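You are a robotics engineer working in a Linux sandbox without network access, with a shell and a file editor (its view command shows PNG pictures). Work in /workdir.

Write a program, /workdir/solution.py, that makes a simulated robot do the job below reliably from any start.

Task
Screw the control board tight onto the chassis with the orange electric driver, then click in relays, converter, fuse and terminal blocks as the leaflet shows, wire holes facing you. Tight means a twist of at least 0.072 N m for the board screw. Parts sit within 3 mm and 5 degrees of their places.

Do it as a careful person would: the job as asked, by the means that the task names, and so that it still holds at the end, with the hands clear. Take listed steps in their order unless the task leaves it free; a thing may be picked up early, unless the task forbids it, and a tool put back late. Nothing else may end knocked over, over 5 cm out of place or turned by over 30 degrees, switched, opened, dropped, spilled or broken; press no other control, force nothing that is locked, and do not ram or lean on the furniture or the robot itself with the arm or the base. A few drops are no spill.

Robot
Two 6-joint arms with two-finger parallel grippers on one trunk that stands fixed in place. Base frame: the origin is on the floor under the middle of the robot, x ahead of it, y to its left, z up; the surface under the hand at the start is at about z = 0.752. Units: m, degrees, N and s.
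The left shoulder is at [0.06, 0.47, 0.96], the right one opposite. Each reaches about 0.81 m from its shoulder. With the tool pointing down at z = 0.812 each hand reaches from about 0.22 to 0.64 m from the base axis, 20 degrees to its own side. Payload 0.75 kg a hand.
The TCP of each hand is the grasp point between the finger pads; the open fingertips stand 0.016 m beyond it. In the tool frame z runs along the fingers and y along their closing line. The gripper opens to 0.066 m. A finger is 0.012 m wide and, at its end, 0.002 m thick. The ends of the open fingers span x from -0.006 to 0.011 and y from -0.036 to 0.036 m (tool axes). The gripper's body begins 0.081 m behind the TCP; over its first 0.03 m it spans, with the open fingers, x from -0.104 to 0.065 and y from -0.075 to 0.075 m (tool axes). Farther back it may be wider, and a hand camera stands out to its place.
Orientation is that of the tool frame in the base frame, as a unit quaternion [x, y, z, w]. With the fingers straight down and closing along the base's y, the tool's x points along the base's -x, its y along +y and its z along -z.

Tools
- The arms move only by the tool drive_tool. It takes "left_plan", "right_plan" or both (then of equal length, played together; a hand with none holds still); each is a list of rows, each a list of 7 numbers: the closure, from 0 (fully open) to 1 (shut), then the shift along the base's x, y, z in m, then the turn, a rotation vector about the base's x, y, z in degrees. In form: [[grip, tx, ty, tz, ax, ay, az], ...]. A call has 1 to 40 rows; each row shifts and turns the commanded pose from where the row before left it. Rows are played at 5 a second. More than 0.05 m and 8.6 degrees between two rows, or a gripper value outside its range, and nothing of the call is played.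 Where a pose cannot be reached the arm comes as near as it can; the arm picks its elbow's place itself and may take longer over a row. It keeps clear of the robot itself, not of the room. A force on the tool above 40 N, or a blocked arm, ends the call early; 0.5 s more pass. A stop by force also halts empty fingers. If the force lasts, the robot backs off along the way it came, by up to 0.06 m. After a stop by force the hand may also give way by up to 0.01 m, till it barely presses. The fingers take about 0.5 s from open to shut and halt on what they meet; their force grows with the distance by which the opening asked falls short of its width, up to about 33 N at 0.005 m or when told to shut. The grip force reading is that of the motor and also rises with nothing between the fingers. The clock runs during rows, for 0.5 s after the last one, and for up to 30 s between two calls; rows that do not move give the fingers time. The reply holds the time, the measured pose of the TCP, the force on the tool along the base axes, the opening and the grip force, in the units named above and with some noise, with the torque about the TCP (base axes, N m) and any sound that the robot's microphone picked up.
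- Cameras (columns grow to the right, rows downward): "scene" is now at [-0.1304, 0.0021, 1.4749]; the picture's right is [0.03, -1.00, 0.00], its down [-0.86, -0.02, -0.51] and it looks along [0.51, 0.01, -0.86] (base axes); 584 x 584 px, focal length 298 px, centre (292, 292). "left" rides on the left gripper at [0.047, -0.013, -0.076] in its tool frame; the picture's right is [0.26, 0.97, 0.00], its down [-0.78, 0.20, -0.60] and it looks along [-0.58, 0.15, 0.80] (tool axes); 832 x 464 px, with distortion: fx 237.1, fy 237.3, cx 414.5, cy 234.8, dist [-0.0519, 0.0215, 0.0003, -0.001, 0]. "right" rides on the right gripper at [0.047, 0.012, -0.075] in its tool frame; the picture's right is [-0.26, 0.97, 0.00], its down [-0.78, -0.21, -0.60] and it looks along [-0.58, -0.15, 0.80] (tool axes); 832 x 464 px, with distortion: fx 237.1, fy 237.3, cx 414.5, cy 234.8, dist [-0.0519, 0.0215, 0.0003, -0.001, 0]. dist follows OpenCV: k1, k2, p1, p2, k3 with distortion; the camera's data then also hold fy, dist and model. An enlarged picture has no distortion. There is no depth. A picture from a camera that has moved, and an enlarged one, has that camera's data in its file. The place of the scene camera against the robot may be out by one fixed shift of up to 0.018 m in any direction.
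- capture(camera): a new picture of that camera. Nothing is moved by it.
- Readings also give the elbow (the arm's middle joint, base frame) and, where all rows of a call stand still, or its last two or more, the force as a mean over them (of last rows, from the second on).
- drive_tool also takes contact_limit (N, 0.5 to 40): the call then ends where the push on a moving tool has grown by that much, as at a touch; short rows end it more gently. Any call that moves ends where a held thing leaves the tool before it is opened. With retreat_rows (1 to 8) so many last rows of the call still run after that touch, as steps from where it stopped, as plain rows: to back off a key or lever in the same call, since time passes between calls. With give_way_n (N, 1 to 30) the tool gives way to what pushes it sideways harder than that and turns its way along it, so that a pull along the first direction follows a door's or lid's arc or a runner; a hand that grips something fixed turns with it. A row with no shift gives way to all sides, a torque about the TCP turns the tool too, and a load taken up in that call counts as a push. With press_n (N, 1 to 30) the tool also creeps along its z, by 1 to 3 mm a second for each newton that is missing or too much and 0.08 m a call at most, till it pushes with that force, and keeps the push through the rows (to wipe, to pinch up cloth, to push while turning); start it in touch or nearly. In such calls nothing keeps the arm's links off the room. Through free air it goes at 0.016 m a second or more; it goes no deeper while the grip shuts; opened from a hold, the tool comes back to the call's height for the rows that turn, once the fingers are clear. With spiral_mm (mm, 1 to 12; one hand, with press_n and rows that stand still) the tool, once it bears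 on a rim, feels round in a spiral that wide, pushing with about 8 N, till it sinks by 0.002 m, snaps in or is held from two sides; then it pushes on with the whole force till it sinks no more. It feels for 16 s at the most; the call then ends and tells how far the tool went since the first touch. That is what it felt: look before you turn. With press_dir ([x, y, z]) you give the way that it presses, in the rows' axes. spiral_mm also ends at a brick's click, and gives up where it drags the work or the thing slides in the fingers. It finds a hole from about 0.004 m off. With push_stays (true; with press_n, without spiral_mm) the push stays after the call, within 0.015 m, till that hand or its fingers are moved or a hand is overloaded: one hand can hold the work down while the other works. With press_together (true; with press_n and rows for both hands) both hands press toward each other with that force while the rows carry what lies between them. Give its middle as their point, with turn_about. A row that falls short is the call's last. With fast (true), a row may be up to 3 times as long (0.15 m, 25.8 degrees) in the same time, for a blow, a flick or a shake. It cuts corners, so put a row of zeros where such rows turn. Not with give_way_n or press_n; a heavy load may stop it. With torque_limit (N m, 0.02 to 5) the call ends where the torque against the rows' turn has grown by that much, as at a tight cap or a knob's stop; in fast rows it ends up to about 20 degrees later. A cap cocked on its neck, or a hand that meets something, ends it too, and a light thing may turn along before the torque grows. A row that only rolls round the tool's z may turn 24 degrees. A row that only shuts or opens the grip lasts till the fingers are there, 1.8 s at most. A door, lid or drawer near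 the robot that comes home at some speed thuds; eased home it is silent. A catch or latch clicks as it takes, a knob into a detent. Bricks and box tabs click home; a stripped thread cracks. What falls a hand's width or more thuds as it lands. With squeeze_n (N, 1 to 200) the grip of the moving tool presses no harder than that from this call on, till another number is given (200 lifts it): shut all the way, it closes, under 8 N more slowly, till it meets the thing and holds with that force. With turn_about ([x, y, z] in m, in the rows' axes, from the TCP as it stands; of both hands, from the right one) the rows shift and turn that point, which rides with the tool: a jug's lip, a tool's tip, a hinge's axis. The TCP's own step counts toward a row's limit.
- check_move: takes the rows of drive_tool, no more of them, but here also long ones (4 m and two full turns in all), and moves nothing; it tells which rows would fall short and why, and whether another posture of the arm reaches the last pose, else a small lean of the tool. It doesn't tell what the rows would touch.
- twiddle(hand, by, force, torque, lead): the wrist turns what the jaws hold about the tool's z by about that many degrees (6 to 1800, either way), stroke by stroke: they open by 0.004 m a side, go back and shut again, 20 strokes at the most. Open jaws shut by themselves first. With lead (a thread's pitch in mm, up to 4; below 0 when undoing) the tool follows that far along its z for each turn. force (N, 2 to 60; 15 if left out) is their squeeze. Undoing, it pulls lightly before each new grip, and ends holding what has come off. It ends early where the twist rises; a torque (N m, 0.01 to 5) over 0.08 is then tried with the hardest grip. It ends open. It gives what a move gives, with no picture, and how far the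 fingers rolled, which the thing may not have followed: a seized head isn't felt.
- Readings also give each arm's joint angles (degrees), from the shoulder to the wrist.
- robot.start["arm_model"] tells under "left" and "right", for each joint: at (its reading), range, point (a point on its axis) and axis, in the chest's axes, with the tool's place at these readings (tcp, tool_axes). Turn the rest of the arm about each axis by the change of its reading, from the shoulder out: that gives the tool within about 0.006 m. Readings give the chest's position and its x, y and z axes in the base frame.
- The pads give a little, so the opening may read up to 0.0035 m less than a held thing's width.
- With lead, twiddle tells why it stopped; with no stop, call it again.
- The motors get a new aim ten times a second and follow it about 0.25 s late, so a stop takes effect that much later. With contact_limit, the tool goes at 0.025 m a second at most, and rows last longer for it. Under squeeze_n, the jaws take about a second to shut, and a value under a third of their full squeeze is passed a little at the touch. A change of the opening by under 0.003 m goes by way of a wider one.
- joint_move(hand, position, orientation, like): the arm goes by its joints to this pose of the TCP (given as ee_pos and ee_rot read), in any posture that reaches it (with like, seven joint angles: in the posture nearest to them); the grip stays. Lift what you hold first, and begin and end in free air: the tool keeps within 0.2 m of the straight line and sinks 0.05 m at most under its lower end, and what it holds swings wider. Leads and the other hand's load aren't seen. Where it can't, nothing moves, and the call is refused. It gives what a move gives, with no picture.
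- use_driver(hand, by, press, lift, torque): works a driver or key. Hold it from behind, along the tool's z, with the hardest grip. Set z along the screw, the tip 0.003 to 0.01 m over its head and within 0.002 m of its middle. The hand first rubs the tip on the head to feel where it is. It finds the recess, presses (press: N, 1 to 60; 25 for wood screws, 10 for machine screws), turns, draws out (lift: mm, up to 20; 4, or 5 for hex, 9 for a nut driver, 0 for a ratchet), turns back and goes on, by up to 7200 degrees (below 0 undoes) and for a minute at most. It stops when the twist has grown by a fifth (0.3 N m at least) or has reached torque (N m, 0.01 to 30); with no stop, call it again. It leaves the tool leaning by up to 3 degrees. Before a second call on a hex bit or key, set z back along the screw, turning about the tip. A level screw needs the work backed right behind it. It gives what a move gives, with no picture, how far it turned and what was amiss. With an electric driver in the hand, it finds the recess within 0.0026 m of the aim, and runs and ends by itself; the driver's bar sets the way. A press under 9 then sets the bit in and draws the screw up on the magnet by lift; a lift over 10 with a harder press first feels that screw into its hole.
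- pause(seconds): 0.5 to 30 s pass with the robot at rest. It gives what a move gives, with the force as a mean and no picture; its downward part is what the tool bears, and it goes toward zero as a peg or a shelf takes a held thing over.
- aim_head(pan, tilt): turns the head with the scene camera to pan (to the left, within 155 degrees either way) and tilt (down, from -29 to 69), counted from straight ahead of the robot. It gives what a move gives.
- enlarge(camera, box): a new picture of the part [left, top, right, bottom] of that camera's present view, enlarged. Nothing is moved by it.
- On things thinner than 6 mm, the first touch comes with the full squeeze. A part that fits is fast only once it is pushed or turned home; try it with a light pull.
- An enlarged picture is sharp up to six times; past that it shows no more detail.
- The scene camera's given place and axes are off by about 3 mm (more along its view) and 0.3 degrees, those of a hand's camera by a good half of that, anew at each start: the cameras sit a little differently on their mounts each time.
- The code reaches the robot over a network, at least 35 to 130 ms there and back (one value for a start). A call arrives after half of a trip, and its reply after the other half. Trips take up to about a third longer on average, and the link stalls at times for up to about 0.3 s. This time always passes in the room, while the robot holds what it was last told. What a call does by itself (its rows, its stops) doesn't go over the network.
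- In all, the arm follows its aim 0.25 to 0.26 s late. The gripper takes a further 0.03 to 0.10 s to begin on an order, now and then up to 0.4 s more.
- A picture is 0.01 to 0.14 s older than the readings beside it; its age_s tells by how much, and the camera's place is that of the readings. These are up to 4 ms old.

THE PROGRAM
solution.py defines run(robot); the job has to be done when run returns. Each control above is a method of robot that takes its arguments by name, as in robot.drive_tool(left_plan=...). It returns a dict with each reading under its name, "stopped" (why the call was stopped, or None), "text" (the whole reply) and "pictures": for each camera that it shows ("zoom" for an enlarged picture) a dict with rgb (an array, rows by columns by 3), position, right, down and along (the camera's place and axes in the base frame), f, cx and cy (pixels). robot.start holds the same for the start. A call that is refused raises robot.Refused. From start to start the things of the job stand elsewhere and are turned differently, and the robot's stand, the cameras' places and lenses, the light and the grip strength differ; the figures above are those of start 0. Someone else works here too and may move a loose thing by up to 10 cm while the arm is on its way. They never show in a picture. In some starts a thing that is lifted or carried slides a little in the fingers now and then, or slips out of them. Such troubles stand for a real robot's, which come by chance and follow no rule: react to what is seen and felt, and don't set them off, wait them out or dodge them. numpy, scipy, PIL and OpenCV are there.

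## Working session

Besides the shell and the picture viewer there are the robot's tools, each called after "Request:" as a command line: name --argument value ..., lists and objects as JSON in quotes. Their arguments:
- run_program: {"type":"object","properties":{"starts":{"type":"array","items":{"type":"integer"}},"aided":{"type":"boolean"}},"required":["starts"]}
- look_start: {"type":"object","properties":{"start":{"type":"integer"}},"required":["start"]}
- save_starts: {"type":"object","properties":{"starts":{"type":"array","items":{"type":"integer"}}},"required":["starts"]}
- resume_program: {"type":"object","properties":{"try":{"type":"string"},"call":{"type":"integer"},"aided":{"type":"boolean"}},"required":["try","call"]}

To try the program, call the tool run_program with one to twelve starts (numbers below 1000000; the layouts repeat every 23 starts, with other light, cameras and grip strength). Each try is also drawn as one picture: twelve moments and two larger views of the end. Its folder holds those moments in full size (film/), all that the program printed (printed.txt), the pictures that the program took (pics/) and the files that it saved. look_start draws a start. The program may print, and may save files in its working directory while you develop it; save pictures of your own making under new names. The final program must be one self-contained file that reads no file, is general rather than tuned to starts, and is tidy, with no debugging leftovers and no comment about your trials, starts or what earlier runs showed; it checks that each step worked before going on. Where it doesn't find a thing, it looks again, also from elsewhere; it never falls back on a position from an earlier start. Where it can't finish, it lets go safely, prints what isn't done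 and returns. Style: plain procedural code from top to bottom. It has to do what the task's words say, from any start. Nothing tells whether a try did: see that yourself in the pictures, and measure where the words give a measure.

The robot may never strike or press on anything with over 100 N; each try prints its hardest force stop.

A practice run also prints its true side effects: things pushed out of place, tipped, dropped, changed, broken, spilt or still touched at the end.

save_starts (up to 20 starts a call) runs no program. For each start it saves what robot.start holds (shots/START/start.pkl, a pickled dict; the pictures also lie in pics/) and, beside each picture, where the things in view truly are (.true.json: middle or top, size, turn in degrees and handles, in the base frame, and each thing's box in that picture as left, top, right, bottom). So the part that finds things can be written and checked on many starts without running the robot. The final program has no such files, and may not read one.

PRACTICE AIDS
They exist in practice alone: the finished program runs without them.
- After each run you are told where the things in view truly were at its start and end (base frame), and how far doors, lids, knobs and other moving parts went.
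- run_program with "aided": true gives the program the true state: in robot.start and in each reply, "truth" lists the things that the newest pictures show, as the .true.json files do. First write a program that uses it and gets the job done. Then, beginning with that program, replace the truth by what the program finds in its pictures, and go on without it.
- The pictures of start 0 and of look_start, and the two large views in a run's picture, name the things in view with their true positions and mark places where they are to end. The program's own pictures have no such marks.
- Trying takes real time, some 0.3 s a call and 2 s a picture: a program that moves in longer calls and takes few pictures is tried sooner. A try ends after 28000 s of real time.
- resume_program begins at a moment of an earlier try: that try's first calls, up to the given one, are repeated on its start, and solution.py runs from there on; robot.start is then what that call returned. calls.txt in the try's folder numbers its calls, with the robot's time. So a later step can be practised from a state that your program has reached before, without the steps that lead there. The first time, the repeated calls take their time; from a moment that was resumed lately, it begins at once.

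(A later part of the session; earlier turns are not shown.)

```bash
cd /workdir; cat src/a_geo.py src/b_arm.py src/c_vis.py
```

```text
import cv2
import numpy as np
from scipy.spatial.transform import Rotation

cv2.setNumThreads(1)

MM = 0.001
X, Y, Z = np.eye(3)


# ------------------------------------------------------------------ poses (4 x 4 matrices)

def turn(axis, degrees):
    """Rotation matrix about a unit axis."""
    x, y, z = axis
    k = np.array([[0, -z, y], [z, 0, -x], [-y, x, 0]])
    a = np.radians(degrees)
    return np.eye(3) + np.sin(a) * k + (1 - np.cos(a)) * (k @ k)


def pose(position=(0, 0, 0), rotation=None):
    out = np.eye(4)
    out[:3, 3] = position
    if rotation is not None:
        out[:3, :3] = rotation
    return out


def inverse(frame):
    return pose(-frame[:3, :3].T @ frame[:3, 3], frame[:3, :3].T)


def carry(frame, points):
    return np.asarray(points) @ frame[:3, :3].T + frame[:3, 3]


def shifted(frame, by):
    return pose(frame[:3, 3] + by, frame[:3, :3])


def nudged(frame, twist, centre=None):
    """The frame shifted by twist[:3] and turned by twist[3:] (radians) about centre."""
    centre = frame[:3, 3] if centre is None else centre
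    rotation = cv2.Rodrigues(np.array(twist[3:], float))[0]
    return pose(rotation @ (frame[:3, 3] - centre) + centre + twist[:3], rotation @ frame[:3, :3])


def twist_between(start, end, centre=None):
    """The twist with which nudged() takes start to end."""
    centre = start[:3, 3] if centre is None else centre
    change = end @ inverse(start)
    return np.r_[carry(change, centre) - centre, Rotation.from_matrix(change[:3, :3]).as_rotvec()]


def norm(vectors):
    return np.linalg.norm(vectors, axis=-1)


def unit(vectors):
    return vectors / np.maximum(norm(vectors), 1e-12)[..., None]


def wrap(degrees, period=360):
    return (degrees + period / 2) % period - period / 2


def yaw_of(frame):
    return np.degrees(np.arctan2(frame[1, 0] - frame[0, 1], frame[0, 0] + frame[1, 1]))


def lean_of(frame):
    return np.degrees(np.arccos(np.clip(frame[2, 2], -1, 1)))


def upright(position, yaw):
    return pose(position, turn(Z, yaw))


def spread(mm, degrees):
    """Six standard deviations of a pose; each argument is one number or three."""
    return np.r_[np.ones(3) * mm * MM, np.ones(3) * np.radians(degrees)]


# ------------------------------------------------------------------ the arms
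# Joint vectors are in degrees: heading, shoulder, elbow, forearm roll, wrist pitch, wrist roll.

UPPER_ARM, FOREARM, HAND = np.array([0.06, 0, 0.3]), 0.3, 0.19975
JOINT_LOW = np.array([-170, -60, 17, -170, -100, -172])
JOINT_HIGH = np.array([170, 69.7, 165, 170, 123, 172])
JOINT_SPARE = np.array([3, 1, 6, 5, 4, 5])
JOINT_STIFFNESS = np.radians([60, 300, 230, 80, 120, 20])       # N m for each degree
# How a hand truly lies against its readings: base twist, joint offsets, sag under gravity, tool twist.
ERROR_SIGMA = np.r_[spread(9, 0.4), np.radians([0.6, 1, 1, 2, 2, 3]), np.radians([1, 1.5, 0.6, 0.6]), spread(3, 0.7)]


def new_arm(name, side, start):
    return {"name": name, "side": side, "signs": np.array([-side, 1, 1, -side, 1, -side]),
            "shoulder": np.round(np.add(start["chest position"], start["arm_model"][name]["point"][1]), 3),
            "error": np.zeros(len(ERROR_SIGMA)), "doubt": np.diag(ERROR_SIGMA ** 2), "rest": np.eye(4),
            "bias": np.zeros((2, 6)), "aim": None, "in step": False, "grip": 0.0, "gains": None,
            "load": None, "hold": np.eye(4), "width": 0.0}


def chain(arm, q):
    """The tool frame, the six joint axes and a point on each of them."""
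    waist = turn(Z, q[0])
    fore = waist @ turn(Y, q[1] + q[2])
    rolled = fore @ turn(Z, q[3])
    tool = rolled @ turn(Y, q[4]) @ turn(Z, q[5])
    elbow = arm["shoulder"] + waist @ turn(Y, q[1]) @ UPPER_ARM
    wrist = elbow + fore[:, 2] * FOREARM
    axes = np.array([Z, waist[:, 1], waist[:, 1], fore[:, 2], rolled[:, 1], tool[:, 2]])
    points = np.array([arm["shoulder"], arm["shoulder"], elbow, wrist, wrist, wrist])
    return pose(wrist + tool[:, 2] * HAND, tool), axes, points


def jacobian(arm, q, point=None):
    """Twist of a point on the hand for each radian of each joint."""
    tool, axes, points = chain(arm, q)
    return np.c_[np.cross(axes, (tool[:3, 3] if point is None else point) - points), axes].T


def gravity_levers(arm, q):
    """A measure of the arm's own weight on each joint."""
    tool, axes, points = chain(arm, q)
    elbow, wrist = points[2], points[3]
    levers = wrist + 0.09 * tool[:3, 2] - points
    levers[:3] += 0.8 * ((elbow + wrist) / 2 - points[:3])
    levers[1] += 0.6 * (elbow - points[1])
    return (levers[:, 0] * axes[:, 1] - levers[:, 1] * axes[:, 0]) * [0, 1, 1, 10, 10, 0]


def bent(arm, q):
    error = arm["error"]
    return np.degrees(error[6:12] + np.r_[0, error[12:16], 0] * gravity_levers(arm, q))


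def error_frames(arm):
    error = arm["error"]
    return nudged(np.eye(4), error[:6], arm["shoulder"]), nudged(np.eye(4), error[16:]) @ arm["rest"]


def hand_frame(arm, q=None):
    """Where the fingers truly are at these joint readings."""
    q = arm["q"] if q is None else q
    base, tool = error_frames(arm)
    return base @ chain(arm, q + bent(arm, q))[0] @ tool


def ideal_joints(arm, tool, near):
    wrist = tool[:3, 3] - tool[:3, 2] * HAND - arm["shoulder"]
    upper = norm(UPPER_ARM)
    fold = (wrist @ wrist - upper ** 2 - FOREARM ** 2) / (2 * upper * FOREARM)
    if abs(fold) > 1:
        return None
    fold, crook = np.arccos(fold), np.arctan2(UPPER_ARM[0], UPPER_ARM[2])
    rise = np.arctan2(norm(wrist[:2]), wrist[2]) - np.arctan2(FOREARM * np.sin(fold), upper + FOREARM * np.cos(fold))
    q = np.degrees([np.arctan2(wrist[1], wrist[0]), rise - crook, fold + crook])
    m = (turn(Z, q[0]) @ turn(Y, q[1] + q[2])).T @ tool[:3, :3]
    end = np.degrees([np.arctan2(m[1, 2], m[0, 2]), np.arccos(np.clip(m[2, 2], -1, 1)), np.arctan2(m[2, 1], -m[2, 0])])
    flipped = wrap(end * [1, -1, 1] + [180, 0, 180])
    roll = 0 if near is None else near[3]
    return np.r_[q, end if abs(end[0] - roll) <= abs(flipped[0] - roll) else flipped]


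def joints_for(arm, frame, near=None, spare=0):
    """The joint readings at which the fingers are truly at frame, or None if out of reach; spare (0 to 1) keeps
    some of each joint's range in hand."""
    base, tool = error_frames(arm)
    q = ideal_joints(arm, inverse(base) @ frame @ inverse(tool), near)
    if q is None:
        return None
    q = q - bent(arm, q - bent(arm, q))
    return q if np.all(np.minimum(q - JOINT_LOW, JOINT_HIGH - q) > spare * JOINT_SPARE) else None


def error_slope(arm):
    """The hand's twist for a change of each number of the arm's error."""
    frame, moves = hand_frame(arm), jacobian(arm, arm["q"])
    base = np.eye(6)
    base[:3, 3:] = np.cross(np.eye(3), frame[:3, 3] - arm["shoulder"]).T
    return np.hstack([base, moves, (moves * gravity_levers(arm, arm["q"]))[:, 1:5], np.kron(np.eye(2), frame[:3, :3])])


def learn_error(arm, seen, covariance):
    """Kalman update of the arm's error from one sighting of its true hand frame."""
    frame, slope = hand_frame(dict(arm, rest=np.eye(4))), error_slope(arm)
    miss = twist_between(frame, seen)
    scatter = np.diag(spread(0.8, 0.2) ** 2)
    total = slope @ arm["doubt"] @ slope.T + 4 * covariance + scatter
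    if miss @ np.linalg.solve(total, miss) > 60:
        return False
    gain = arm["doubt"] @ slope.T @ np.linalg.inv(total)
    arm["error"] = arm["error"] + gain @ miss
    arm["doubt"] = arm["doubt"] - gain @ slope @ arm["doubt"]
    rest = scatter @ np.linalg.solve(total, miss)
    arm["rest"] = inverse(frame) @ nudged(frame, rest)
    return True


def sharpen_joints(arm, q, tool):
    """Joint readings and the tool's reading are both rounded; together they tell more."""
    grain = spread(0.1, 0.035)
    rows = np.vstack([jacobian(arm, q) / grain[:, None], np.eye(6) / np.radians(0.05)])
    miss = np.r_[twist_between(chain(arm, q)[0], tool) / grain, np.zeros(6)]
    return q + np.degrees(np.linalg.lstsq(rows, miss, rcond=None)[0])


def take_readings(job, reply):
    for arm in job["arms"]:
        name = arm["name"]
        tool = pose(reply[name + "_ee_pos"], Rotation.from_quat(reply[name + "_ee_rot"]).as_matrix())
        arm["q"] = sharpen_joints(arm, np.delete(reply[name + "_joint angles"], 2) * arm["signs"], tool)
        arm["opening"], arm["force"] = reply[name + "_opening"], np.array(reply[name + "_contact_force"])
    return reply

# ------------------------------------------------------------------ fitting edge models to pictures
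# An edge model is an array with one row for each sample point on an edge of a thing.

AT, ALONG, INWARD, FACE_A, FACE_B, TONE = (slice(i, i + 3) for i in range(0, 18, 3))
LIGHT, CREASE, SPAN = 18, 19, 20


def tone(rgb):
    """Brightness and two opponent colours, on a logarithmic scale."""
    mix = np.array([[1 / 3, 1 / 3, 1 / 3], [0.707, -0.707, 0], [0.408, 0.408, -0.816]], np.float32)
    return np.log(np.asarray(rgb, np.float32) + 14) @ mix.T


def edge_rows(points, along, inward, face_a, face_b, colour, length, crease=0):
    rows = np.zeros((len(points), 21))
    rows[:, AT], rows[:, ALONG], rows[:, INWARD] = points, along, inward
    rows[:, FACE_A], rows[:, FACE_B] = face_a, face_b
    rows[:, TONE], rows[:, LIGHT] = tone(COLOURS[colour][0]), COLOURS[colour][1]
    rows[:, CREASE], rows[:, SPAN] = crease, length / max(len(points), 1)
    return rows


def line_edge(start, end, inward, face_a, face_b, colour, count, crease=0):
    start, end = np.asarray(start, float), np.asarray(end, float)
    points = start + np.outer((np.arange(count) + 0.75) / (count + 0.5), end - start)
    return edge_rows(points, unit(end - start), inward, face_a, face_b, colour, norm(end - start), crease)


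def rectangle_edges(centre, size, colour, count, inside=1, axes=(X, Y, Z)):
    """A flat rectangle of that colour; with inside -1, a window in that colour."""
    rows = []
    for i in (0, 1):
        for side in (-1, 1):
            middle, half = centre + side * axes[i] * size[i] / 2, axes[1 - i] * size[1 - i] / 2
            rows.append(line_edge(middle - half, middle + half, -side * inside * axes[i],
                                  axes[2], axes[2], colour, count))
    return np.vstack(rows)


def circle_edges(centre, radius, colour, count, inside=1):
    angles = np.arange(count) * 2 * np.pi / count
    outward = np.c_[np.cos(angles), np.sin(angles), np.zeros(count)]
    return edge_rows(centre + radius * outward, np.cross(Z, outward), -inside * outward, Z, Z, colour,
                     2 * np.pi * radius)


def box_edges(foot, size, colour, count, crease=0):
    """The twelve edges of a box that stands with the middle of its bottom at foot."""
    axes, rows = np.eye(3), []
    for i, j, k in ((0, 1, 2), (1, 2, 0), (2, 0, 1)):
        for a in (-1, 1):
            for b in (-1, 1):
                middle = foot + (Z * size[2] + a * axes[i] * size[i] + b * axes[j] * size[j]) / 2
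                half = axes[k] * size[k] / 2
                rows.append(line_edge(middle - half, middle + half, -a * axes[i] - b * axes[j], a * axes[i],
                                      b * axes[j], colour, np.resize(count, 3)[k], crease))
    return np.vstack(rows)


def turned_edges(profile, colour, count, flat=0.0, sides=24):
    """The outline of a body turned from (radius, height) pairs; flat draws it out to a rounded square."""
    angles = (np.arange(2 * sides) + 1) * np.pi / sides
    around = np.c_[np.cos(angles), np.sin(angles), 0 * angles]
    outward, before, after = around[::2], np.roll(around[1::2], 1, 0), around[1::2]
    profile = np.asarray(profile) * MM
    slopes = unit(np.diff(profile, axis=0))
    rings = [np.sign(outward) * flat + outward * r + Z * z for r, z in profile]
    rows = []
    for i, (dr, dz) in enumerate(slopes):
        normal = outward * dz - Z * dr
        length = norm(profile[i + 1] - profile[i])
        steps = round(count * length / np.ptp(profile[:, 1])) if abs(dz) > 0.1 else 0
        for share in (np.arange(steps) + 0.5) / max(steps, 1):
            rows.append(edge_rows(rings[i] * (1 - share) + rings[i + 1] * share, outward * dr + Z * dz, -normal,
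                                  before * dz - Z * dr, after * dz - Z * dr, colour, sides * length / steps))
        if i:
            below = outward * slopes[i - 1, 1] - Z * slopes[i - 1, 0]
            rows.append(edge_rows(rings[i], np.cross(Z, outward), -normal - below, normal, below, colour,
                                  2 * np.pi * profile[i, 0]))
            for way in (X, Y, -X, -Y) if flat else ():
                a, b = way * dz - Z * dr, way * slopes[i - 1, 1] - Z * slopes[i - 1, 0]
                middle, half = way * (flat + profile[i, 0]) + Z * profile[i, 1], np.cross(Z, way) * flat
                rows.append(line_edge(middle - half, middle + half, -a - b, a, b, colour, count // 3))
    return np.vstack(rows)


def moved_edges(edges, frame):
    edges = edges.copy()
    edges[:, AT] = carry(frame, edges[:, AT])
    for columns in (ALONG, INWARD, FACE_A, FACE_B):
        edges[:, columns] = edges[:, columns] @ frame[:3, :3].T
    return edges


def solid(foot, size, frame=None):
    """A box as its centre frame and half sizes; foot is the middle of its bottom."""
    centre = pose(np.asarray(foot, float) + Z * size[2] / 2)
    return (centre if frame is None else frame @ centre), np.asarray(size, float) / 2


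def placed(solids, frame):
    return [(frame @ centre, half) for centre, half in solids]


def project(picture, points):
    local = (np.asarray(points) - picture["frame"][:3, 3]) @ picture["frame"][:3, :3]
    return local[..., :2] / np.maximum(local[..., 2:], 1e-3) * picture["f"] + picture["centre"]


def rays(picture, pixels):
    flat = (np.asarray(pixels, float) - picture["centre"]) / picture["f"]
    return unit(np.concatenate([flat, np.ones_like(flat[..., :1])], -1) @ picture["frame"][:3, :3].T)


def on_level(picture, pixels, height):
    """Where the pixels' rays meet a level plane."""
    eye, way = picture["frame"][:3, 3], rays(picture, pixels)
    return eye + way * ((height - eye[2]) / np.minimum(way[..., 2:], -1e-3))


def sample(image, pixels):
    flat = np.asarray(pixels, np.float32).reshape(-1, 2)
    padded = np.resize(flat, (-(-len(flat) // 1024), 1024, 2))
    values = cv2.remap(image, padded, None, cv2.INTER_LINEAR, borderMode=cv2.BORDER_CONSTANT)
    return values.reshape((-1,) + image.shape[2:])[:len(flat)].reshape(np.shape(pixels)[:-1] + image.shape[2:])


def packed(solids):
    return np.reshape([centre for centre, _ in solids], (-1, 4, 4)), np.reshape([half for _, half in solids], (-1, 3))


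def hidden(eye, points, solids):
    """Which points have one of the solids between them and the eye."""
    if not len(points):
        return np.zeros(0, bool)
    centres, halves = packed(solids)
    middle = points.mean(0)
    near = norm(np.cross(centres[:, :3, 3] - middle, unit(eye - middle))) < norm(halves) + norm(points - middle).max()
    centres, halves = centres[near], halves[near, None]
    start = (points - centres[:, None, :3, 3]) @ centres[:, :3, :3]
    way = (eye - points) @ centres[:, :3, :3] + 1e-12
    a, b = (-halves - start) / way, (halves - start) / way
    enter = np.maximum(np.minimum(a, b).max(-1), 0)
    return ((np.minimum(np.maximum(a, b).min(-1), 1) - enter) * norm(way) > 0.3 * MM).any(0)


def visible_edges(picture, model, frame, blockers=()):
    """The model's samples that the picture shows, their outward normals in it, and which are creases."""
    edges, eye = model["edges"], picture["frame"][:3, 3]
    view = unit(carry(inverse(frame), eye) - edges[:, AT])
    a, b = (view * edges[:, FACE_A]).sum(1), (view * edges[:, FACE_B]).sum(1)
    flat = (edges[:, FACE_A] == edges[:, FACE_B]).all(1)
    crease = ~flat & (np.minimum(a, b) > 0.2) & (edges[:, CREASE] > 0)
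    points = carry(frame, edges[:, AT])
    pixels = project(picture, points)
    along = (project(picture, carry(frame, edges[:, AT] + 1e-4 * edges[:, ALONG])) - pixels) / 1e-4
    apart = np.arange(len(edges)) * 0.618 % 1 < norm(along) * edges[:, SPAN] / 3.5
    facing = np.where(flat, a > 0.15, crease | (a * b < 0))
    keep = np.flatnonzero(facing & apart & (sample(picture["free"], pixels) > 250))
    keep = keep[~hidden(eye, points[keep], placed(model.get("solids", []), frame) + list(blockers))]
    edges, pixels, along = edges[keep], pixels[keep], unit(along[keep])
    inward = project(picture, carry(frame, edges[:, AT] + 1e-4 * edges[:, INWARD])) - pixels
    normals = along[:, ::-1] * [1, -1]
    return keep, normals * -np.sign((normals * inward).sum(1))[:, None], crease[keep]


def edge_strength(edges, inner, outer, backdrop):
    """How much nearer to an edge's own colour its inner side is than its outer side. Bare metal has no colour of its
    own: there it counts how much more the inner side stands out from the backdrop."""
    scale = np.stack([edges[..., LIGHT], 1 + 0 * edges[..., LIGHT], 1 + 0 * edges[..., LIGHT]], -1)
    coloured = norm((outer - edges[..., TONE]) * scale) - norm((inner - edges[..., TONE]) * scale)
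    return np.where(edges[..., LIGHT] > 0, coloured, norm(inner - backdrop) - norm(outer - backdrop))


def match_edges(picture, model, frame, reach, blockers=()):
    """For each visible sample, the nearest fitting edge within reach (pixels) along its normal."""
    keep, normals, crease = visible_edges(picture, model, frame, blockers)
    if not len(keep):
        return keep, np.zeros((0, 2)), normals, np.zeros(0)
    edges = model["edges"][keep]
    pixels = project(picture, carry(frame, edges[:, AT]))
    steps = np.arange(-reach - 4, reach + 4.1)
    line = pixels[:, None] + steps[:, None] * normals[:, None]
    sideways = normals[:, None, ::-1] * [1.2, -1.2]
    profile = sample(picture["rgb"], np.stack([line - sideways, line, line + sideways])).mean(0)
    tones = tone(profile)
    inner, outer = tones[:, 2:-6], tones[:, 6:-2]
    shade = np.abs(inner - outer)[..., 0] * np.exp(-(norm((outer - inner)[..., 1:]) / 0.3) ** 2)
    strength = np.where(crease[:, None], shade, edge_strength(edges[:, None], inner, outer, tones[:, -1:]))
    slope = norm(profile[:, 2:] - profile[:, :-2])
    peak = (slope[:, 3:-3] >= slope[:, 2:-4]) & (slope[:, 3:-3] >= slope[:, 4:-2])
    score = np.tanh(strength / 0.35) * peak * np.exp(-0.5 * (steps[4:-4] / reach) ** 2)
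    best, row = score.argmax(1), np.arange(len(keep))
    window = slope[row[:, None], best[:, None] + np.arange(1, 6)]
    window = np.clip(np.minimum(window, window[:, 2:3]) - 0.4 * window[:, 2:3], 1e-9, None)
    offset = steps[4:-4][best] + window @ np.arange(-2, 3) / window.sum(1)
    weight = np.clip((score[row, best] - 0.12) / 0.25, 0, 1)
    return keep, pixels + offset[:, None] * normals, normals, weight


def fit(pictures, model, frame, sigma, reaches=(10, 6, 4, 3), blockers=(), centre=None, prior=None):
    """Refine a thing's frame in one or more pictures; sigma tells how far it may lie from the prior."""
    prior = frame if prior is None else prior
    centre = prior[:3, 3] if centre is None else centre
    information = np.diag(sigma ** -2.0)
    for reach in reaches:
        matches = [match_edges(picture, model, frame, reach, blockers) for picture in pictures]
        weight = np.concatenate([match[3] for match in matches])
        for cut in (reach, reach / 2, reach / 4):
            rows, misses = [], []
            for picture, (keep, found, normals, _) in zip(pictures, matches):
                points = carry(frame, model["edges"][keep, AT])
                local = carry(inverse(picture["frame"]), points)
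                pull = np.c_[normals, -(normals * local[:, :2]).sum(1) / local[:, 2]] * picture["f"] / local[:, 2:]
                pull = pull @ picture["frame"][:3, :3].T
                rows.append(np.c_[pull, np.cross(points - centre, pull)])
                misses.append(((found - project(picture, points)) * normals).sum(1))
            rows, miss = np.vstack(rows), np.concatenate(misses)
            trust = weight / (1 + (miss / cut) ** 2) ** 2 / max(1, cut) ** 2
            total = rows.T @ (rows * trust[:, None]) + information
            pull = rows.T @ (trust * miss) - information @ twist_between(prior, frame, centre)
            frame = nudged(frame, np.linalg.solve(total, pull), centre)
    hits = int(((np.abs(miss) < 1.3) & (weight > 0.3)).sum())
    return {"frame": frame, "hits": hits, "shown": len(miss), "share": hits / max(len(miss), 1),
            "covariance": np.linalg.inv(total)}


def rank_frames(picture, model, frames, blur, blockers=()):
    """A coarse score for each of many frames that all show the thing much as the first does."""
    keep, normals, crease = visible_edges(picture, model, frames[0], blockers)
    some = np.flatnonzero(~crease)[::max(1, len(keep) // 250)]
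    if not len(some):
        return np.zeros(len(frames))
    edges, normals, frames = model["edges"][keep[some]], normals[some], np.asarray(frames)
    if ("soft", blur) not in picture:
        picture["soft", blur] = cv2.GaussianBlur(tone(picture["rgb"]), (0, 0), blur * 0.6)
    pixels = project(picture, edges[:, AT] @ frames[:, :3, :3].transpose(0, 2, 1) + frames[:, None, :3, 3])
    sides = [sample(picture["soft", blur], pixels + side * blur * normals) for side in (-1, 1, 2.5)]
    free = sample(picture["free"], pixels) > 250
    return (np.tanh(edge_strength(edges, *sides) / 0.35) * free).mean(1)


def search(pictures, model, frame, sigma, blockers=(), centre=None, tries=3):
    """Like fit, for a thing that may lie many pixels from where it is expected."""
    centre = frame[:3, 3] if centre is None else centre
    twists = np.vstack([np.zeros(6), np.random.default_rng(0).normal(size=(3000, 6)) * sigma * 1.2])
    frames = np.tile(np.eye(4), (len(twists), 1, 1))
    frames[:, :3, :3] = Rotation.from_rotvec(twists[:, 3:]).as_matrix()
    frames[:, :3, 3] = centre + twists[:, :3]
    frames = frames @ shifted(frame, -centre)
    scores, widest = np.zeros(len(frames)), 2
    for picture in pictures:
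        shown = model["edges"][visible_edges(picture, model, frame, blockers)[0][::5], AT]
        if len(shown):
            pixels = np.array([project(picture, carry(other, shown)) for other in frames[:20]])
            blur = int(np.clip(np.median(norm(pixels - pixels[0])) / 3.5, 2, 9))
            scores += rank_frames(picture, model, frames, blur, blockers)
            widest = max(widest, blur)
    reaches = (2 * widest + 2, widest + 4, widest + 2, 4, 3)
    fits = [fit(pictures, model, frames[i], sigma, reaches, blockers, centre, frame)
            for i in np.argsort(-scores)[:tries]]
    return max(fits, key=lambda found: found["hits"])
```

```bash
cd /workdir; cat src/d_models.py src/e_look.py src/f_move.py
```

```text
# ------------------------------------------------------------------ what the things look like (sizes in mm)

# Colour under even light, and how much its brightness counts beside its hue.
COLOURS = {"mat": ((95, 130, 168), 0.2), "board": ((28, 130, 58), 0.15), "white": ((230, 228, 226), 0.7),
           "black": ((24, 24, 25), 0.5), "teal": ((72, 117, 108), 0.3), "steel": ((118, 125, 142), 0.3),
           "yellow": ((210, 170, 32), 0.1), "green": ((62, 125, 52), 0.2), "grey": ((112, 114, 120), 0.3),
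           "orange": ((190, 85, 26), 0.1), "blue": ((32, 68, 150), 0.2), "red": ((160, 28, 32), 0.1),
           "metal": ((150, 150, 152), 0), "tray": ((48, 47, 50), 0.4), "pale": ((190, 190, 190), 0.25)}
MAT = 0.74
DECK_FRONT, DECK_TOP = 0.195, 0.828     # the plate that carries the arms

# Colour, size and socket height of the parts as they sit on the board: x away from the robot, y to its left.
PARTS = {"blue relay": ("blue", (28, 21, 35), 10), "yellow relay": ("yellow", (28, 21, 35), 10),
         "converter": ("pale", (25, 40, 18), 8), "fuse": ("red", (12, 28, 26), 11),
         "green terminal block": ("green", (14, 40, 22), 9), "grey terminal block": ("grey", (14, 26, 22), 9),
         "orange terminal block": ("orange", (14, 20, 22), 9)}
# The leaflet's plan, in its order.
SOCKETS = [("blue relay", 48.3, 56.3), ("yellow relay", 48.3, 19), ("yellow relay", 48.3, -19),
           ("blue relay", 48.3, -56.3), ("converter", -1.8, 58.1), ("fuse", -1.8, -55.3),
           ("green terminal block", -57, 48), ("grey terminal block", -57, -6), ("orange terminal block", -57, -52.2)]
SOCKET_FLOOR = 2.7
SCREW_HOLES = [(63, 100), (-63, 100), (63, -100), (-63, -100)]
PINS = [(18, -100), (18, 100)]
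WEIGHTS = {"board": 2.0, "driver": 2.5}
HANDLED = ("board", "driver", "screw", *PARTS)


def mm(*numbers):
    return np.array(numbers, float) * MM


def new_model(edges, solids, colour, middle, size, rests):
    """middle and size tell where the colour is; rests are the ways that it can lie: (turn, height of the middle
    over the ground, degrees round the vertical after which it looks the same)."""
    edges = np.vstack(edges)
    return {"edges": edges, "solids": solids, "colour": colour, "middle": mm(*middle), "size": size * MM,
            "small": size < 50, "radius": norm(edges[:, AT] - mm(*middle)).max(), "rests": rests}


def board_model():
    edges, solids = [rectangle_edges(0 * Z, mm(150, 220), "board", 40)], [solid(mm(0, 0, -1.6), mm(150, 220, 1.6))]
    for x, y in SCREW_HOLES + PINS:
        edges += [circle_edges(mm(x, y, 0.1), 5.1 * MM, "white", 32),
                  circle_edges(mm(x, y, 0.1), 3 * MM, "white", 24, -1)]
    for kind, x, y in SOCKETS:
        colour, size, height = PARTS[kind]
        size = mm(size[0] + 4.6, size[1] + 4.6, height)
        edges.append(box_edges(mm(x, y, 0), size, colour if "terminal" in kind else "black", (8, 8, 2)))
        solids.append(solid(mm(x, y, 0), size))
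    edges.append(rectangle_edges(mm(-2, 0, 28), mm(9.3, 34.4), "yellow", 6))
    solids += [solid(mm(-2, 0, 0), mm(13, 34.4, 28)), solid(mm(-2, 0, 0), mm(27, 24, 22))]
    return new_model(edges, solids, "board", (0, 0, 0), 185, [(np.eye(3), 21.6, 360)])


def chassis_model():
    edges = [box_edges(mm(0, 0, -12), mm(228, 307, 12), "black", (30, 30, 0)),
             rectangle_edges(0 * Z, mm(220.6, 300.4), "teal", 30),
             box_edges(0 * Z, mm(170, 250, 11.8), "steel", (30, 30, 0))]
    solids = [solid(mm(0, 0, -12), mm(228, 307, 12))]
    for a in (1, -1):
        solids += [solid(mm(a * 83.8, 0, 0), mm(2.4, 250, 11.8)), solid(mm(0, a * 123.8, 0), mm(170, 2.4, 11.8))]
        for b in (1, -1):
            for foot, size in ((mm(a * 91.9, b * 90, 0), mm(11.3, 23.4, 6.6)),
                               (mm(a * 60, b * 131.8, 0), mm(23.4, 11.3, 6.6))):
                edges.append(box_edges(foot, size, "white", (4, 4, 0)))
    edges += [circle_edges(mm(x, y, 18.5), 2.16 * MM, "black", 12) for x, y in SCREW_HOLES]
    solids += [solid(mm(x, y, 0), mm(9, 9, 18.3)) for x, y in SCREW_HOLES]
    solids += [solid(mm(x, y, 0), mm(6, 6, 27)) for x, y in PINS]
    return new_model(edges, solids, "steel", (0, 0, 0), 220, [(np.eye(3), 12, 180)])


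def box_model(colour, size, topples=False):
    x, y, z = size
    rests = [(np.eye(3), z / 2, 180)] + topples * [(turn(Y, 90), x / 2, 180), (turn(X, 90), y / 2, 180)]
    return new_model([box_edges(0 * Z, mm(*size), colour, 10 if topples else 24, topples)], [solid(0 * Z, mm(*size))],
                     colour, (0, 0, z / 2), norm(size) * 0.7, rests)


def holder_model():
    """The driver stands in the hole at +y, a hand screwdriver in the other one."""
    model = box_model("black", (70, 190, 70))
    model["solids"].append(solid(mm(0, -43, 0), mm(36, 36, 198)))
    return model


def tray_model(x, y):
    solids = [solid(0 * Z, mm(x, y, 4))]
    for side in (-1, 1):
        solids += [solid(mm(side * (x - 5) / 2, 0, 0), mm(5, y, 6)), solid(mm(0, side * (y - 5) / 2, 0), mm(x, 5, 6))]
    return new_model([box_edges(0 * Z, mm(x, y, 6), "tray", (16, 30, 0))], solids, "tray", (0, 0, 4), (x + y) / 2,
                     [(np.eye(3), 4, 180)])


def leaflet_model():
    """A sheet that leans back from its lower edge."""
    up = turn(Y, 30) @ Z
    edges = [rectangle_edges(up * 0.1485 + Z * 0.006, mm(297, 420), "white", 40, axes=(up, Y, np.cross(up, Y)))]
    solids = [(pose(up * 0.1485 + mm(6, 0, 2), turn(Y, 30)), mm(6, 212, 152)), solid(mm(150, 0, 0), mm(80, 424, 190))]
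    return new_model(edges, solids, "white", (74, 0, 135), 380, [(np.eye(3), 135, 360)])


def screw_model():
    """The tip is the origin."""
    profile = [(0, 0), (2.1, 0), (2.45, 0.5), (2.45, 16), (4.5, 16), (4.5, 18.5), (3.2, 20), (0, 20)]
    solids = [solid(0 * Z, mm(3.4, 3.4, 16)), solid(mm(0, 0, 16), mm(6.4, 6.4, 3))]
    return new_model([turned_edges(profile, "metal", 30, sides=32)], solids, "metal", (0, 0, 12), 15,
                     [(np.eye(3), 12, 1), (turn(Y, 82), 4, 360)])


def driver_model():
    """The tip of the bit is the origin."""
    handle = [(0, 112), (0.1, 112), (3, 112.8), (5.2, 115), (6, 118), (6, 214), (5.2, 217), (3, 219.2), (0.1, 220),
              (0, 220)]
    bit = [(0, 0), (0.6, 0), (3, 6), (3, 22), (3.5, 22), (3.5, 84)]
    solids = [solid(0 * Z, mm(1, 1, 86)), solid(mm(0, 0, 86), mm(24, 24, 26)), solid(mm(-5, 0, 98.0), mm(51.1, 7.7, 8.3)),
              solid(mm(0, 0, 114), mm(38, 38, 104))]
    edges = [turned_edges(handle, "orange", 36, 15 * MM), turned_edges(bit, "metal", 60),
             box_edges(mm(-22.0, 0, 98.0), mm(17.1, 7.7, 8.3), "red", 4),
             *(rectangle_edges(way * 21.1 * MM + Z * 0.158, mm(27, 64.5), "black", 10, axes=(X, Z, way)) for way in (Y, -Y))]
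    return new_model(edges, solids, "orange", (0, 0, 166), 75,
                     [(np.eye(3), 172, 360), (turn(X, 90), 21, 360), (turn(X, -90), 21, 360)])


def finger_outline(opening, back):
    """The four long edges of both fingers, at these distances from the tips: [finger, edge, distance, xyz]."""
    tips = np.array([[-1.4, -0.1, 15.7], [8.2, -0.1, 15.7], [-1.4, 2.8, 15.7], [8.2, 2.8, 15.7]]) * MM
    slopes = np.array([[-0.348, 0.095, -1], [0.28, 0.095, -1], [-0.3, 0.403, -1], [0.213, 0.403, -1]])
    finger = tips[:, None] + slopes[:, None] * np.asarray(back)[:, None] + Y * opening / 2
    return np.array([finger, finger * [1, -1, 1]])


def finger_model(opening):
    edges = []
    for finger in finger_outline(opening, mm(0, 32)):
        edges += [line_edge(*finger[0], X, -Z, -Z, "black", 16), line_edge(*finger[3], -X, -Z, -Z, "black", 16),
                  line_edge(finger[0, 0] + X * MM, finger[1, 0] - X * MM, -Z, -Z, -Z, "black", 6)]
    return {"edges": np.vstack(edges)}


# In the order in which they are looked for.
MODELS = {"chassis": chassis_model(), "holder": holder_model(), "driver": driver_model(), "leaflet": leaflet_model(),
          "board": board_model(), "board rest": box_model("black", (140, 170, 20)),
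          "terminal tray": tray_model(77, 231), "relay tray": tray_model(122, 261),
          "screw plate": box_model("grey", (40, 130, 12)),
          **{kind: box_model(*PARTS[kind][:2], True) for kind in PARTS}, "screw": screw_model()}


# ------------------------------------------------------------------ taking pictures

def given_frame(shot):
    axes = np.c_[shot["right"], shot["down"], shot["along"]]
    return pose(shot["position"], Rotation.from_matrix(axes).as_matrix())


def as_picture(shot, frame, gains=1.0):
    free = np.zeros(shot["rgb"].shape[:2], np.uint8)
    free[4:-4, 4:-4] = 255
    return {"rgb": (shot["rgb"] * gains).astype(np.float32), "free": free, "frame": frame, "f": shot["f"],
            "centre": np.array([shot["cx"], shot["cy"]]) - 0.5}


def colour_distance(tones, colour):
    return norm((tones - tone(COLOURS[colour][0])) * np.float32([COLOURS[colour][1], 1, 1]))


def mat_gains(rgb):
    """The factors that give the bench's mat its proper colour, or None where too little of it shows."""
    pixels = rgb[::4, ::4].reshape(-1, 3).astype(np.float32)
    gains = np.ones(3)
    for limit in (0.3, 0.15):
        mat = colour_distance(tone(pixels * gains), "mat") < limit
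        if mat.mean() < 0.04:
            return None
        gains = COLOURS["mat"][0] / np.median(pixels[mat], 0)
    return gains


def zoom_box(view, points, focal):
    """The part of a camera's view that holds the points and is enlarged to this focal length at most."""
    whole = np.array(view["free"].shape[::-1])
    pixels = np.clip(project(view, points), 0, whole)
    size = whole * np.clip((np.ptp(pixels, axis=0) / whole).max(), max(view["f"] / focal, 1 / 6), 1)
    corner = np.clip((pixels.min(0) + pixels.max(0) - size) / 2, 0, whole - size)
    return np.r_[corner, corner + size].round(2).tolist()


def around(points, reach):
    """Points that lie this far from the given ones, to all six sides."""
    return (np.reshape(points, (-1, 1, 3)) + np.vstack([np.eye(3), -np.eye(3)]) * reach).reshape(-1, 3)


def corners(box):
    return carry(box[0], np.array([(a, b, c) for a in (-1, 1) for b in (-1, 1) for c in (-1, 1)]) * box[1])


def paint(mask, picture, points, value):
    """Fill the outline that the points have in the picture, if they lie before the camera."""
    if carry(inverse(picture["frame"]), points)[:, 2].min() > 2 * MM:
        pixels = np.clip(project(picture, points), -2e4, 2e4).round().astype(np.int32)
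        cv2.fillConvexPoly(mask, cv2.convexHull(pixels), value)
    return mask


def mask_arm(picture, arm):
    hand = hand_frame(arm)
    for finger in finger_outline(arm["opening"], mm(0, 80)):
        paint(picture["free"], picture, carry(hand, around(finger, 1.5 * MM)), 0)
    for box in placed(gripper_solids(arm), hand) + link_solids(arm, arm["q"]):
        paint(picture["free"], picture, corners(box), 0)


def scene_picture(job, points):
    view = job["scene"]
    shot = job["robot"].enlarge(camera="scene", box=zoom_box(view, points, 1800))["pictures"]["zoom"]
    picture = as_picture(shot, view["frame"], job["gains"])
    for arm in job["arms"]:
        mask_arm(picture, arm)
    return picture


def hand_picture(job, arm, points=None, focal=700):
    """A picture from a hand's camera, the whole view or the part round the points, with the fingers masked."""
    view = dict(arm["view"], frame=hand_frame(arm) @ arm["mount"])
    box = [0, 0, *view["free"].shape[::-1]] if points is None else zoom_box(view, points, focal)
    shot = job["robot"].enlarge(camera=arm["name"], box=box)["pictures"]["zoom"]
    arm["q"] = sharpen_joints(arm, arm["q"], given_frame(shot) @ inverse(arm["given mount"]))
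    if arm["gains"] is None:
        arm["gains"] = mat_gains(shot["rgb"])
    picture = as_picture(shot, hand_frame(arm) @ arm["mount"], 1.0 if arm["gains"] is None else arm["gains"])
    picture["whole"] = picture["free"].copy()
    for finger in finger_outline(arm["opening"], mm(0, 75)):
        paint(picture["free"], picture, carry(hand_frame(arm), around(finger, 1.2 * MM)), 0)
    mask_arm(picture, other_arm(job, arm))
    return picture


def standing(job, but=()):
    """The things whose places are known and that no hand holds."""
    out = [*but, *(arm["load"] for arm in job["arms"])]
    return [thing for thing in job["things"] if thing["frame"] is not None and not any(thing is o for o in out)]


def solids_of(things):
    return [box for thing in things for box in placed(thing["model"]["solids"], thing["frame"])]


def load_solids(arm, q=None):
    return placed(arm["load"]["model"]["solids"], hand_frame(arm, q) @ arm["hold"]) if arm["load"] else []


def gripper_solids(arm):
    """Camera, rail, bracket and motor in the tool frame."""
    return [solid(mm(52, -12.5 * arm["side"], -98), mm(28, 30, 33)), solid(mm(2, 0, -125), mm(64, 150, 44)),
            solid(mm(-66, 0, -135), mm(76, 50, 52)), solid(mm(0, 0, -215), mm(80, 80, 90))]


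def finger_solids(opening):
    solids = []
    for near, far in ((0, 10), (10, 24), (24, 45), (45, 70)):
        for finger in finger_outline(opening, mm(near, far)).reshape(2, -1, 3):
            low, high = finger.min(0) - Z * 0.027 * (far == 70), finger.max(0)
            solids.append((pose((low + high) / 2), (high - low) / 2))
    return solids


def link_solids(arm, q):
    points = chain(arm, q)[2]
    solids = []
    for start, end in ((points[1], points[2]), (points[2], points[3])):
        along, across = unit(end - start), turn(Z, q[0])[:, 1]
        solids.append((pose((start + end) / 2, np.c_[np.cross(across, along), across, along]), mm(40, 45, 175)))
    return solids


def arm_solids(arm, q=None):
    q = arm["q"] if q is None else q
    return placed(gripper_solids(arm) + finger_solids(arm["opening"]), hand_frame(arm, q)) + link_solids(arm, q)


def other_arm(job, arm):
    return job["arms"][arm is job["arms"][0]]


def hand_doubt(arm):
    """Standard deviations of the hand's true frame."""
    slope = error_slope(arm)
    return np.sqrt(np.diag(slope @ arm["doubt"] @ slope.T) + spread(0.7, 0.2) ** 2)


def landmarks(job, loose=False, but=()):
    """The edges of the chassis and of what sits on it, as one model; if asked, also of the loose board and parts."""
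    marks = [thing for thing in standing(job, but) if thing["kind"] == "chassis"
             or thing["kind"] in ("board", *PARTS) and (loose or thing["seat"])]
    return {"edges": np.vstack([moved_edges(thing["model"]["edges"], thing["frame"]) for thing in marks]),
            "solids": blockers_for(job)}


def blockers_for(job, but=()):
    """All that may hide something from a camera."""
    solids = solids_of(standing(job, but))
    for arm in job["arms"]:
        solids += [] if any(arm["load"] is thing for thing in but) else load_solids(arm)
    return solids


def sight(job, arm):
    """Learn where the hand truly is from the known things in its camera; tells whether that worked."""
    picture = hand_picture(job, arm)
    hand, doubt, world = hand_frame(arm), hand_doubt(arm), landmarks(job)
< truncated lines 312-331 >
... The chassis has some play in its fixture, so over the seated board only that counts."""
    board, good = things_of(job, "board")[0], []
    over_board = board["seat"] and norm(point[:2] - board["frame"][:2, 3]) < 0.15
    world = landmarks(job, but=things_of(job, "chassis") if over_board else ())
    for picture in pictures:
        found = fit([picture], world, np.eye(4), spread(0.7, 0.15), (8, 5, 3, 3), (), point)
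        if found["share"] < 0.6:
            other = search([picture], world, np.eye(4), spread(2, 0.4), (), point)
            found = other if other["hits"] > 1.2 * found["hits"] else found
        note("pin", found["hits"], found["share"], twist_between(np.eye(4), found["frame"], point) / spread(1, 1))  # DEV
        if found["hits"] > 25 and found["share"] > 0.45:
            good.append(dict(picture, frame=inverse(found["frame"]) @ picture["frame"]))
        elif found["shown"] < 120:
            good.append(picture)
    return good or pictures


def learn_mount(arm, pictures):
    """Find where the camera truly sits on the hand from the fingers in its pictures."""
    views = [dict(picture, frame=arm["given mount"], free=picture["whole"]) for picture in pictures]
    found = fit(views, finger_model(arm["opening"]), np.eye(4), spread(1.5, 0.12), (14, 10, 8, 6, 4, 3))
    note("mount", arm["name"], found["hits"], found["share"], twist_between(np.eye(4), found["frame"]) / spread(1, 1))  # DEV
    if found["share"] > 0.4:
        arm["mount"] = inverse(found["frame"]) @ arm["given mount"]
    return found["share"] > 0.4


# ------------------------------------------------------------------ moving

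class Trouble(Exception):
    """A step didn't work."""


def lag(arm, q, way):
    """How far the soft joints come to rest from their aim after turning that way (-1 to 1)."""
    load = gravity_levers(arm, q)
    sag = load * [0, 1.25, 0.9, 0.3, 0.3, 0] + arm["bias"][0]
    if arm["load"] and arm["load"]["kind"] in WEIGHTS:
        sag -= WEIGHTS[arm["load"]["kind"]] * jacobian(arm, q)[2] / JOINT_STIFFNESS
    friction = [0.14, 0.2, 0.1, 0.1, 0.1, 0.12] + np.abs(load) * [0, 0.55, 0, 0, 0, 0] + arm["bias"][1]
    return sag - friction * way


def learn_lag(arm, wanted, way):
    miss = np.clip(arm["q"] - wanted, -1, 1) * np.abs(way)
    arm["bias"] = np.clip(arm["bias"] + [0.2 * miss, -0.15 * miss * way], [[-1], [-0.1]], [[1], [0.6]])


def play(job, arm, aims, grips=None, **options):
    """Send joint aims to the arm as rows of drive_tool."""
    grips = [arm["grip"]] * len(aims) if grips is None else grips
    for first in range(0, len(aims), 40):
        rows = []
        for aim, grip in zip(aims[first:first + 40], grips[first:]):
            step = twist_between(chain(arm, arm["aim"])[0], chain(arm, aim)[0]).round(9)
            rows.append([float(grip), *step[:3].tolist(), *np.degrees(step[3:]).tolist()])
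            arm["aim"], arm["grip"] = np.array(aim), grip
        reply = take_readings(job, job["robot"].drive_tool(**{arm["name"] + "_plan": rows}, **options))
        job["heard"] += str(reply.get("heard") or "")
        if reply["stopped"] or "out of reach" in reply["text"] or np.abs(arm["q"] - arm["aim"]).max() > 14:
            note("out of step", arm["name"], arm["q"], arm["aim"])  # DEV
            arm["aim"], arm["in step"] = arm["q"] - lag(arm, arm["q"], 0), False
            break
    for each in job["arms"]:
        if each["load"] and each["opening"] < 2 * MM:
            lost, each["load"] = each["load"], None
            lost["frame"] = None
            raise Trouble("the " + lost["kind"] + " has left the " + each["name"] + " hand")
    return reply


def paced(arm, aims, speed):
    """Rows that lead smoothly from the first of these aims through the others; speed is in m/s."""
    fine = [aims[0]]
    for a, b in zip(aims, aims[1:]):
        fine.extend(np.linspace(a, b, int(np.abs(b - a).max() / 3) + 2)[1:])
    frames = [chain(arm, q)[0] for q in fine]
    steps = np.array([twist_between(a, b) for a, b in zip(frames, frames[1:])])
    effort = np.max([norm(steps[:, :3]), 0.3 * norm(steps[:, 3:]), 0.02 * speed * np.abs(np.diff(fine, axis=0)).max(1)], 0)
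    clock = np.r_[0, np.cumsum(effort + 1e-9)]
    count = int(clock[-1] / (0.2 * speed)) + 1
    pace = np.r_[0.5, np.ones(count - 1), 0.5] if clock[-1] > 0.02 else np.ones(count)
    times = np.cumsum(pace) / pace.sum() * clock[-1]
    return list(np.array([np.interp(times, clock, column) for column in np.transpose(fine)]).T)


def get_in_step(job, arm):
    """Tell the arm to be where it is, so that its aim is known exactly."""
    aim = np.clip(arm["q"] - lag(arm, arm["q"], 0), JOINT_LOW, JOINT_HIGH)
    tool = chain(arm, aim)[0]
    try:
        take_readings(job, job["robot"].joint_move(
            hand=arm["name"], position=tool[:3, 3].tolist(), like=np.insert(aim * arm["signs"], 2, 0).tolist(),
            orientation=Rotation.from_matrix(tool[:3, :3]).as_quat().tolist()))
        arm["aim"], arm["in step"] = aim, True
    except job["robot"].Refused as refusal:
        print("The", arm["name"], "arm goes on from its reading:", refusal)


def line_joints(arm, q, goal, spare=0):
    """Postures along the straight way to the goal frame, or None."""
    start, route = hand_frame(arm, q), [q]
    twist = twist_between(start, goal)
    count = int(max(norm(twist[:3]) / 0.012, norm(twist[3:]) / 0.05)) + 1
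    for share in np.arange(1, count + 1) / count:
        q = joints_for(arm, nudged(start, twist * share), q, spare)
        if q is None or np.abs(q - route[-1]).max() > 25:
            return None
        route.append(q)
    return route


def glide(job, arm, goal, speed=0.05, learn=True, **options):
    """Move the hand along a straight line."""
    route = line_joints(arm, arm["q"], goal)
    if route is None:
        raise Trouble("the " + arm["name"] + " hand doesn't reach")
    ways = np.tanh(np.diff(route, axis=0) / 0.05)
    aims = [q - lag(arm, q, way) for q, way in zip(route, [ways[0], *ways])]
    rows = paced(arm, [arm["aim"], aims[0]], 0.15) + paced(arm, aims, speed)
    reply = play(job, arm, rows + rows[-1:], **options)
    if learn and arm["in step"]:
        learn_lag(arm, route[-1], ways[-1])
    note("glide miss", twist_between(goal, hand_frame(arm)) / spread(1, 1), arm["force"])  # DEV
    return reply


def settle(job, arm, goal, within):
    """Glide to the goal, and again if the hand comes to rest too far from it."""
    if not arm["in step"]:
        get_in_step(job, arm)
    for _ in range(3):
        glide(job, arm, goal)
        if norm((hand_frame(arm) - goal)[:3, 3] * [1, 1, 0.6]) < within:
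            break


def push(job, arm, goal, force, rest=1, stir=0.0):
    """Move to the goal, or till something is in the way, and bear down there with about this force; with stir, the
    aim then goes twice round a circle of that radius."""
    q, deeper = (joints_for(arm, shifted(goal, -Z * depth), arm["q"]) for depth in (0, 2 * MM))
    if q is None or deeper is None:
        raise Trouble("the " + arm["name"] + " hand doesn't reach")
    way = np.tanh((deeper - arm["q"]) / 0.05)
    tip = chain(arm, q)[0] @ (arm["hold"] if arm["load"] else np.eye(4))
    start, end = arm["q"] - lag(arm, arm["q"], way), q - lag(arm, q, way)
    beyond = end - force * jacobian(arm, q, tip[:3, 3])[2] / JOINT_STIFFNESS
    rows = paced(arm, [arm["aim"], start], 0.15) + paced(arm, [start, end], 0.02) + paced(arm, [end, beyond], 0.04)
    sideways = np.degrees(np.linalg.pinv(jacobian(arm, q), 0.02)[:, :3])
    rows += [beyond + sideways @ turn(Z, angle)[:, 0] * stir for angle in range(0, 720, 60) if stir]
    reply = play(job, arm, rows + [beyond] * rest)
    note("push", force, twist_between(goal, hand_frame(arm), tip[:3, 3]) / spread(1, 1), arm["force"])  # DEV
    return reply


def set_opening(job, arm, width, **options):
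    return play(job, arm, [arm["aim"]], [float(np.clip(1 - width / 0.066, 0, 1))], **options)


def skin(solids, step):
    """Points all over the solids."""
    points = [np.zeros((0, 3))]
    for centre, half in solids:
        grid = np.stack(np.meshgrid(*(np.linspace(-1, 1, int(2 * h / step) + 2) for h in half)), -1).reshape(-1, 3)
        points.append(carry(centre, grid[np.abs(grid).max(1) == 1] * half))
    return np.vstack(points)


def distances(points, obstacles):
    """From each of the packed solids to each point; below zero inside."""
    centres, halves = obstacles
    beyond = np.abs((points - centres[:, None, :3, 3]) @ centres[:, :3, :3]) - halves[:, None]
    return norm(np.maximum(beyond, 0)) + np.minimum(beyond.max(-1), 0)


def gap(points, obstacles):
    """The least distance between points and packed solids, up to 4 cm."""
    middle = points.mean(0, keepdims=True)
    near = distances(middle, obstacles)[:, 0] < norm(points - middle).max() + 0.04
    return distances(points, (obstacles[0][near], obstacles[1][near])).min(initial=0.04)


def hand_shape(arm, opening, load=()):
    """Groups of points in the tool frame, each with the room that it needs beyond the fingers'."""
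    fingers = finger_outline(opening, mm(0, 4, 9, 15, 22, 30, 40, 52, 70))
    fingers = np.concatenate([fingers, (fingers[:, ::2] + fingers[:, 1::2]) / 2], 1).reshape(-1, 3)
    shape = [(fingers, 0), (skin(gripper_solids(arm), 0.035), 4 * MM)]
    return shape + [(skin(load, 0.025), 0)] if load else shape


def present_shape(arm):
    return hand_shape(arm, arm["opening"], placed(arm["load"]["model"]["solids"], arm["hold"]) if arm["load"] else ())


def clearance(arm, q, shape, obstacles):
    hand, joints = hand_frame(arm, q), chain(arm, q)[2]
    forearm = gap(np.linspace(joints[2], joints[3], 10), (obstacles[0], obstacles[1] + 0.05))
    return min(forearm, *(gap(carry(hand, points), obstacles) - room for points, room in shape))


def obstacles_for(job, arm=None, but=()):
    """The things on the bench, packed; for an arm, the other arm and its load as well."""
    solids = solids_of(standing(job, but))
    if arm:
        other = other_arm(job, arm)
        solids += arm_solids(other) + ([] if any(other["load"] is thing for thing in but) else load_solids(other))
    return packed(solids)


def raised(arm, q, height, fold=0):
    """The posture with the hand about that much higher and, by fold degrees of the elbow, nearer."""
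    angle = np.degrees(height / max(norm(chain(arm, q)[2][3, :2] - arm["shoulder"][:2]), 0.3))
    fold = np.clip(135 - q[2], 0, fold)
    wrist = (angle - fold / 2) * np.cos(np.radians(q[3]))
    return np.clip(q + [0, -angle - fold / 2, fold, 0, wrist, 0], JOINT_LOW, JOINT_HIGH)


def route_room(arm, route, shape, obstacles, enough):
    """By how much a route keeps more room than it should; gives up below enough."""
    postures = np.array(route[:1] + paced(arm, route, 0.1))
    points = np.array([chain(arm, q)[0][:3, 3] for q in postures])
    gone = np.r_[0, np.cumsum(norm(np.diff(points, axis=0)))]
    first, last = (clearance(arm, q, shape, obstacles) for q in (route[0], route[-1]))
    wanted = np.minimum(0.022, np.minimum(first + 0.12 * gone, last + 0.12 * (gone[-1] - gone)) - 3 * MM)
    room = 1.0
    for i in np.argsort(np.arange(len(postures)) * 0.618 % 1):
        room = min(room, clearance(arm, postures[i], shape, obstacles) - wanted[i])
        if room < enough:
            break
    return room


def find_route(job, arm, goal):
    shape, obstacles, start = present_shape(arm), obstacles_for(job, arm), arm["q"]
    heights = [hand_frame(arm, q)[2, 3] for q in (start, goal)]
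    best, best_room = None, -0.008
    for extra, fold in [(None, 0), (0.01, 0), (0.04, 0), (0.08, 0), (0.03, 40), (0.14, 0), (0.08, 70), (0.22, 0),
                        (0.2, 50), (0.3, 20)]:
        route = [start, goal] if extra is None else [
            start, *(raised(arm, q, max(heights) + extra - z, fold) for q, z in zip((start, goal), heights)), goal]
        room = route_room(arm, route, shape, obstacles, best_room)
        if room > best_room:
            best, best_room = route, room
        if room > 0:
            break
    return best


def travel(job, arm, goal, opening=0.066):
    """Move through free air to a posture; the other arm makes way if it has to. Empty fingers go to the opening."""
    if not arm["in step"]:
        get_in_step(job, arm)
    if not arm["load"]:
        arm["grip"], arm["opening"] = 1 - opening / 0.066, max(opening, arm["opening"])
    other = other_arm(job, arm)
    movable = not other["load"] and not is_parked(other) and goal is not arm["park"]
    crowded = movable and clearance(arm, goal, present_shape(arm), packed(arm_solids(other))) < 0.025
    route = None if crowded else find_route(job, arm, goal)
    if route is None and movable:
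        park(job, other)
        route = find_route(job, arm, goal)
    if route is None:
        raise Trouble("there is no free way for the " + arm["name"] + " arm")
    way = np.tanh((route[-1] - route[-2]) / 0.05)
    aims = [arm["aim"]] + [q - lag(arm, q, 0) for q in route[1:-1]] + [goal - lag(arm, goal, way)]
    rows = paced(arm, aims, 0.13 if arm["load"] and arm["load"]["kind"] in WEIGHTS else 0.2)
    if play(job, arm, rows + rows[-1:])["stopped"]:
        raise Trouble("the " + arm["name"] + " arm was stopped on its way")


def is_parked(arm):
    return np.abs(arm["q"] - arm["park"]).max() < 5


def park(job, arm):
    if not is_parked(arm):
        travel(job, arm, arm["park"])


def pointing(arm, point, tilt=0, spin=0):
    """A tool frame at the point: fingers down, tilted away from the shoulder, camera on the shoulder's side."""
    out = point - arm["shoulder"]
    return pose(point, turn(Z, np.degrees(np.arctan2(out[1], out[0])) + spin) @ turn(Y, 180 - tilt))


def sees(arm, q, points, blockers):
    """Whether the hand's camera has a clear view of the points in this posture."""
    hand = hand_frame(arm, q)
    camera = hand @ arm["mount"]
    local = carry(inverse(camera), points)
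    framed = np.all(np.abs(local[:, :2]) < local[:, 2:] * [0.8, 0.6]) and local[:, 2].max() < 0.42
    return framed and not hidden(camera[:3, 3], points, blockers + placed(finger_solids(0.066), hand)).any()


def viewpoint(job, arm, point, reach, slopes, spins=(0, 25, -25, 50, -50), suits=None):
    """A posture in which the camera has the point between the open fingers, looking down by one of the slopes."""
    shape, obstacles = hand_shape(arm, 0.066), obstacles_for(job, arm)
    eye = arm["mount"][:3, 3]
    for slope in slopes:
        for spin in spins:
            for distance in (reach, 1.3 * reach):
                frame = pointing(arm, point, 66 - slope, spin) @ pose(-eye - unit(Z * 0.03 - eye) * distance)
                q = joints_for(arm, frame, spare=1)
                if q is not None and abs(q[4]) > 12 and clearance(arm, q, shape, obstacles) > 0.028:
                    if suits is None or suits(q):
                        return q
    return None
```

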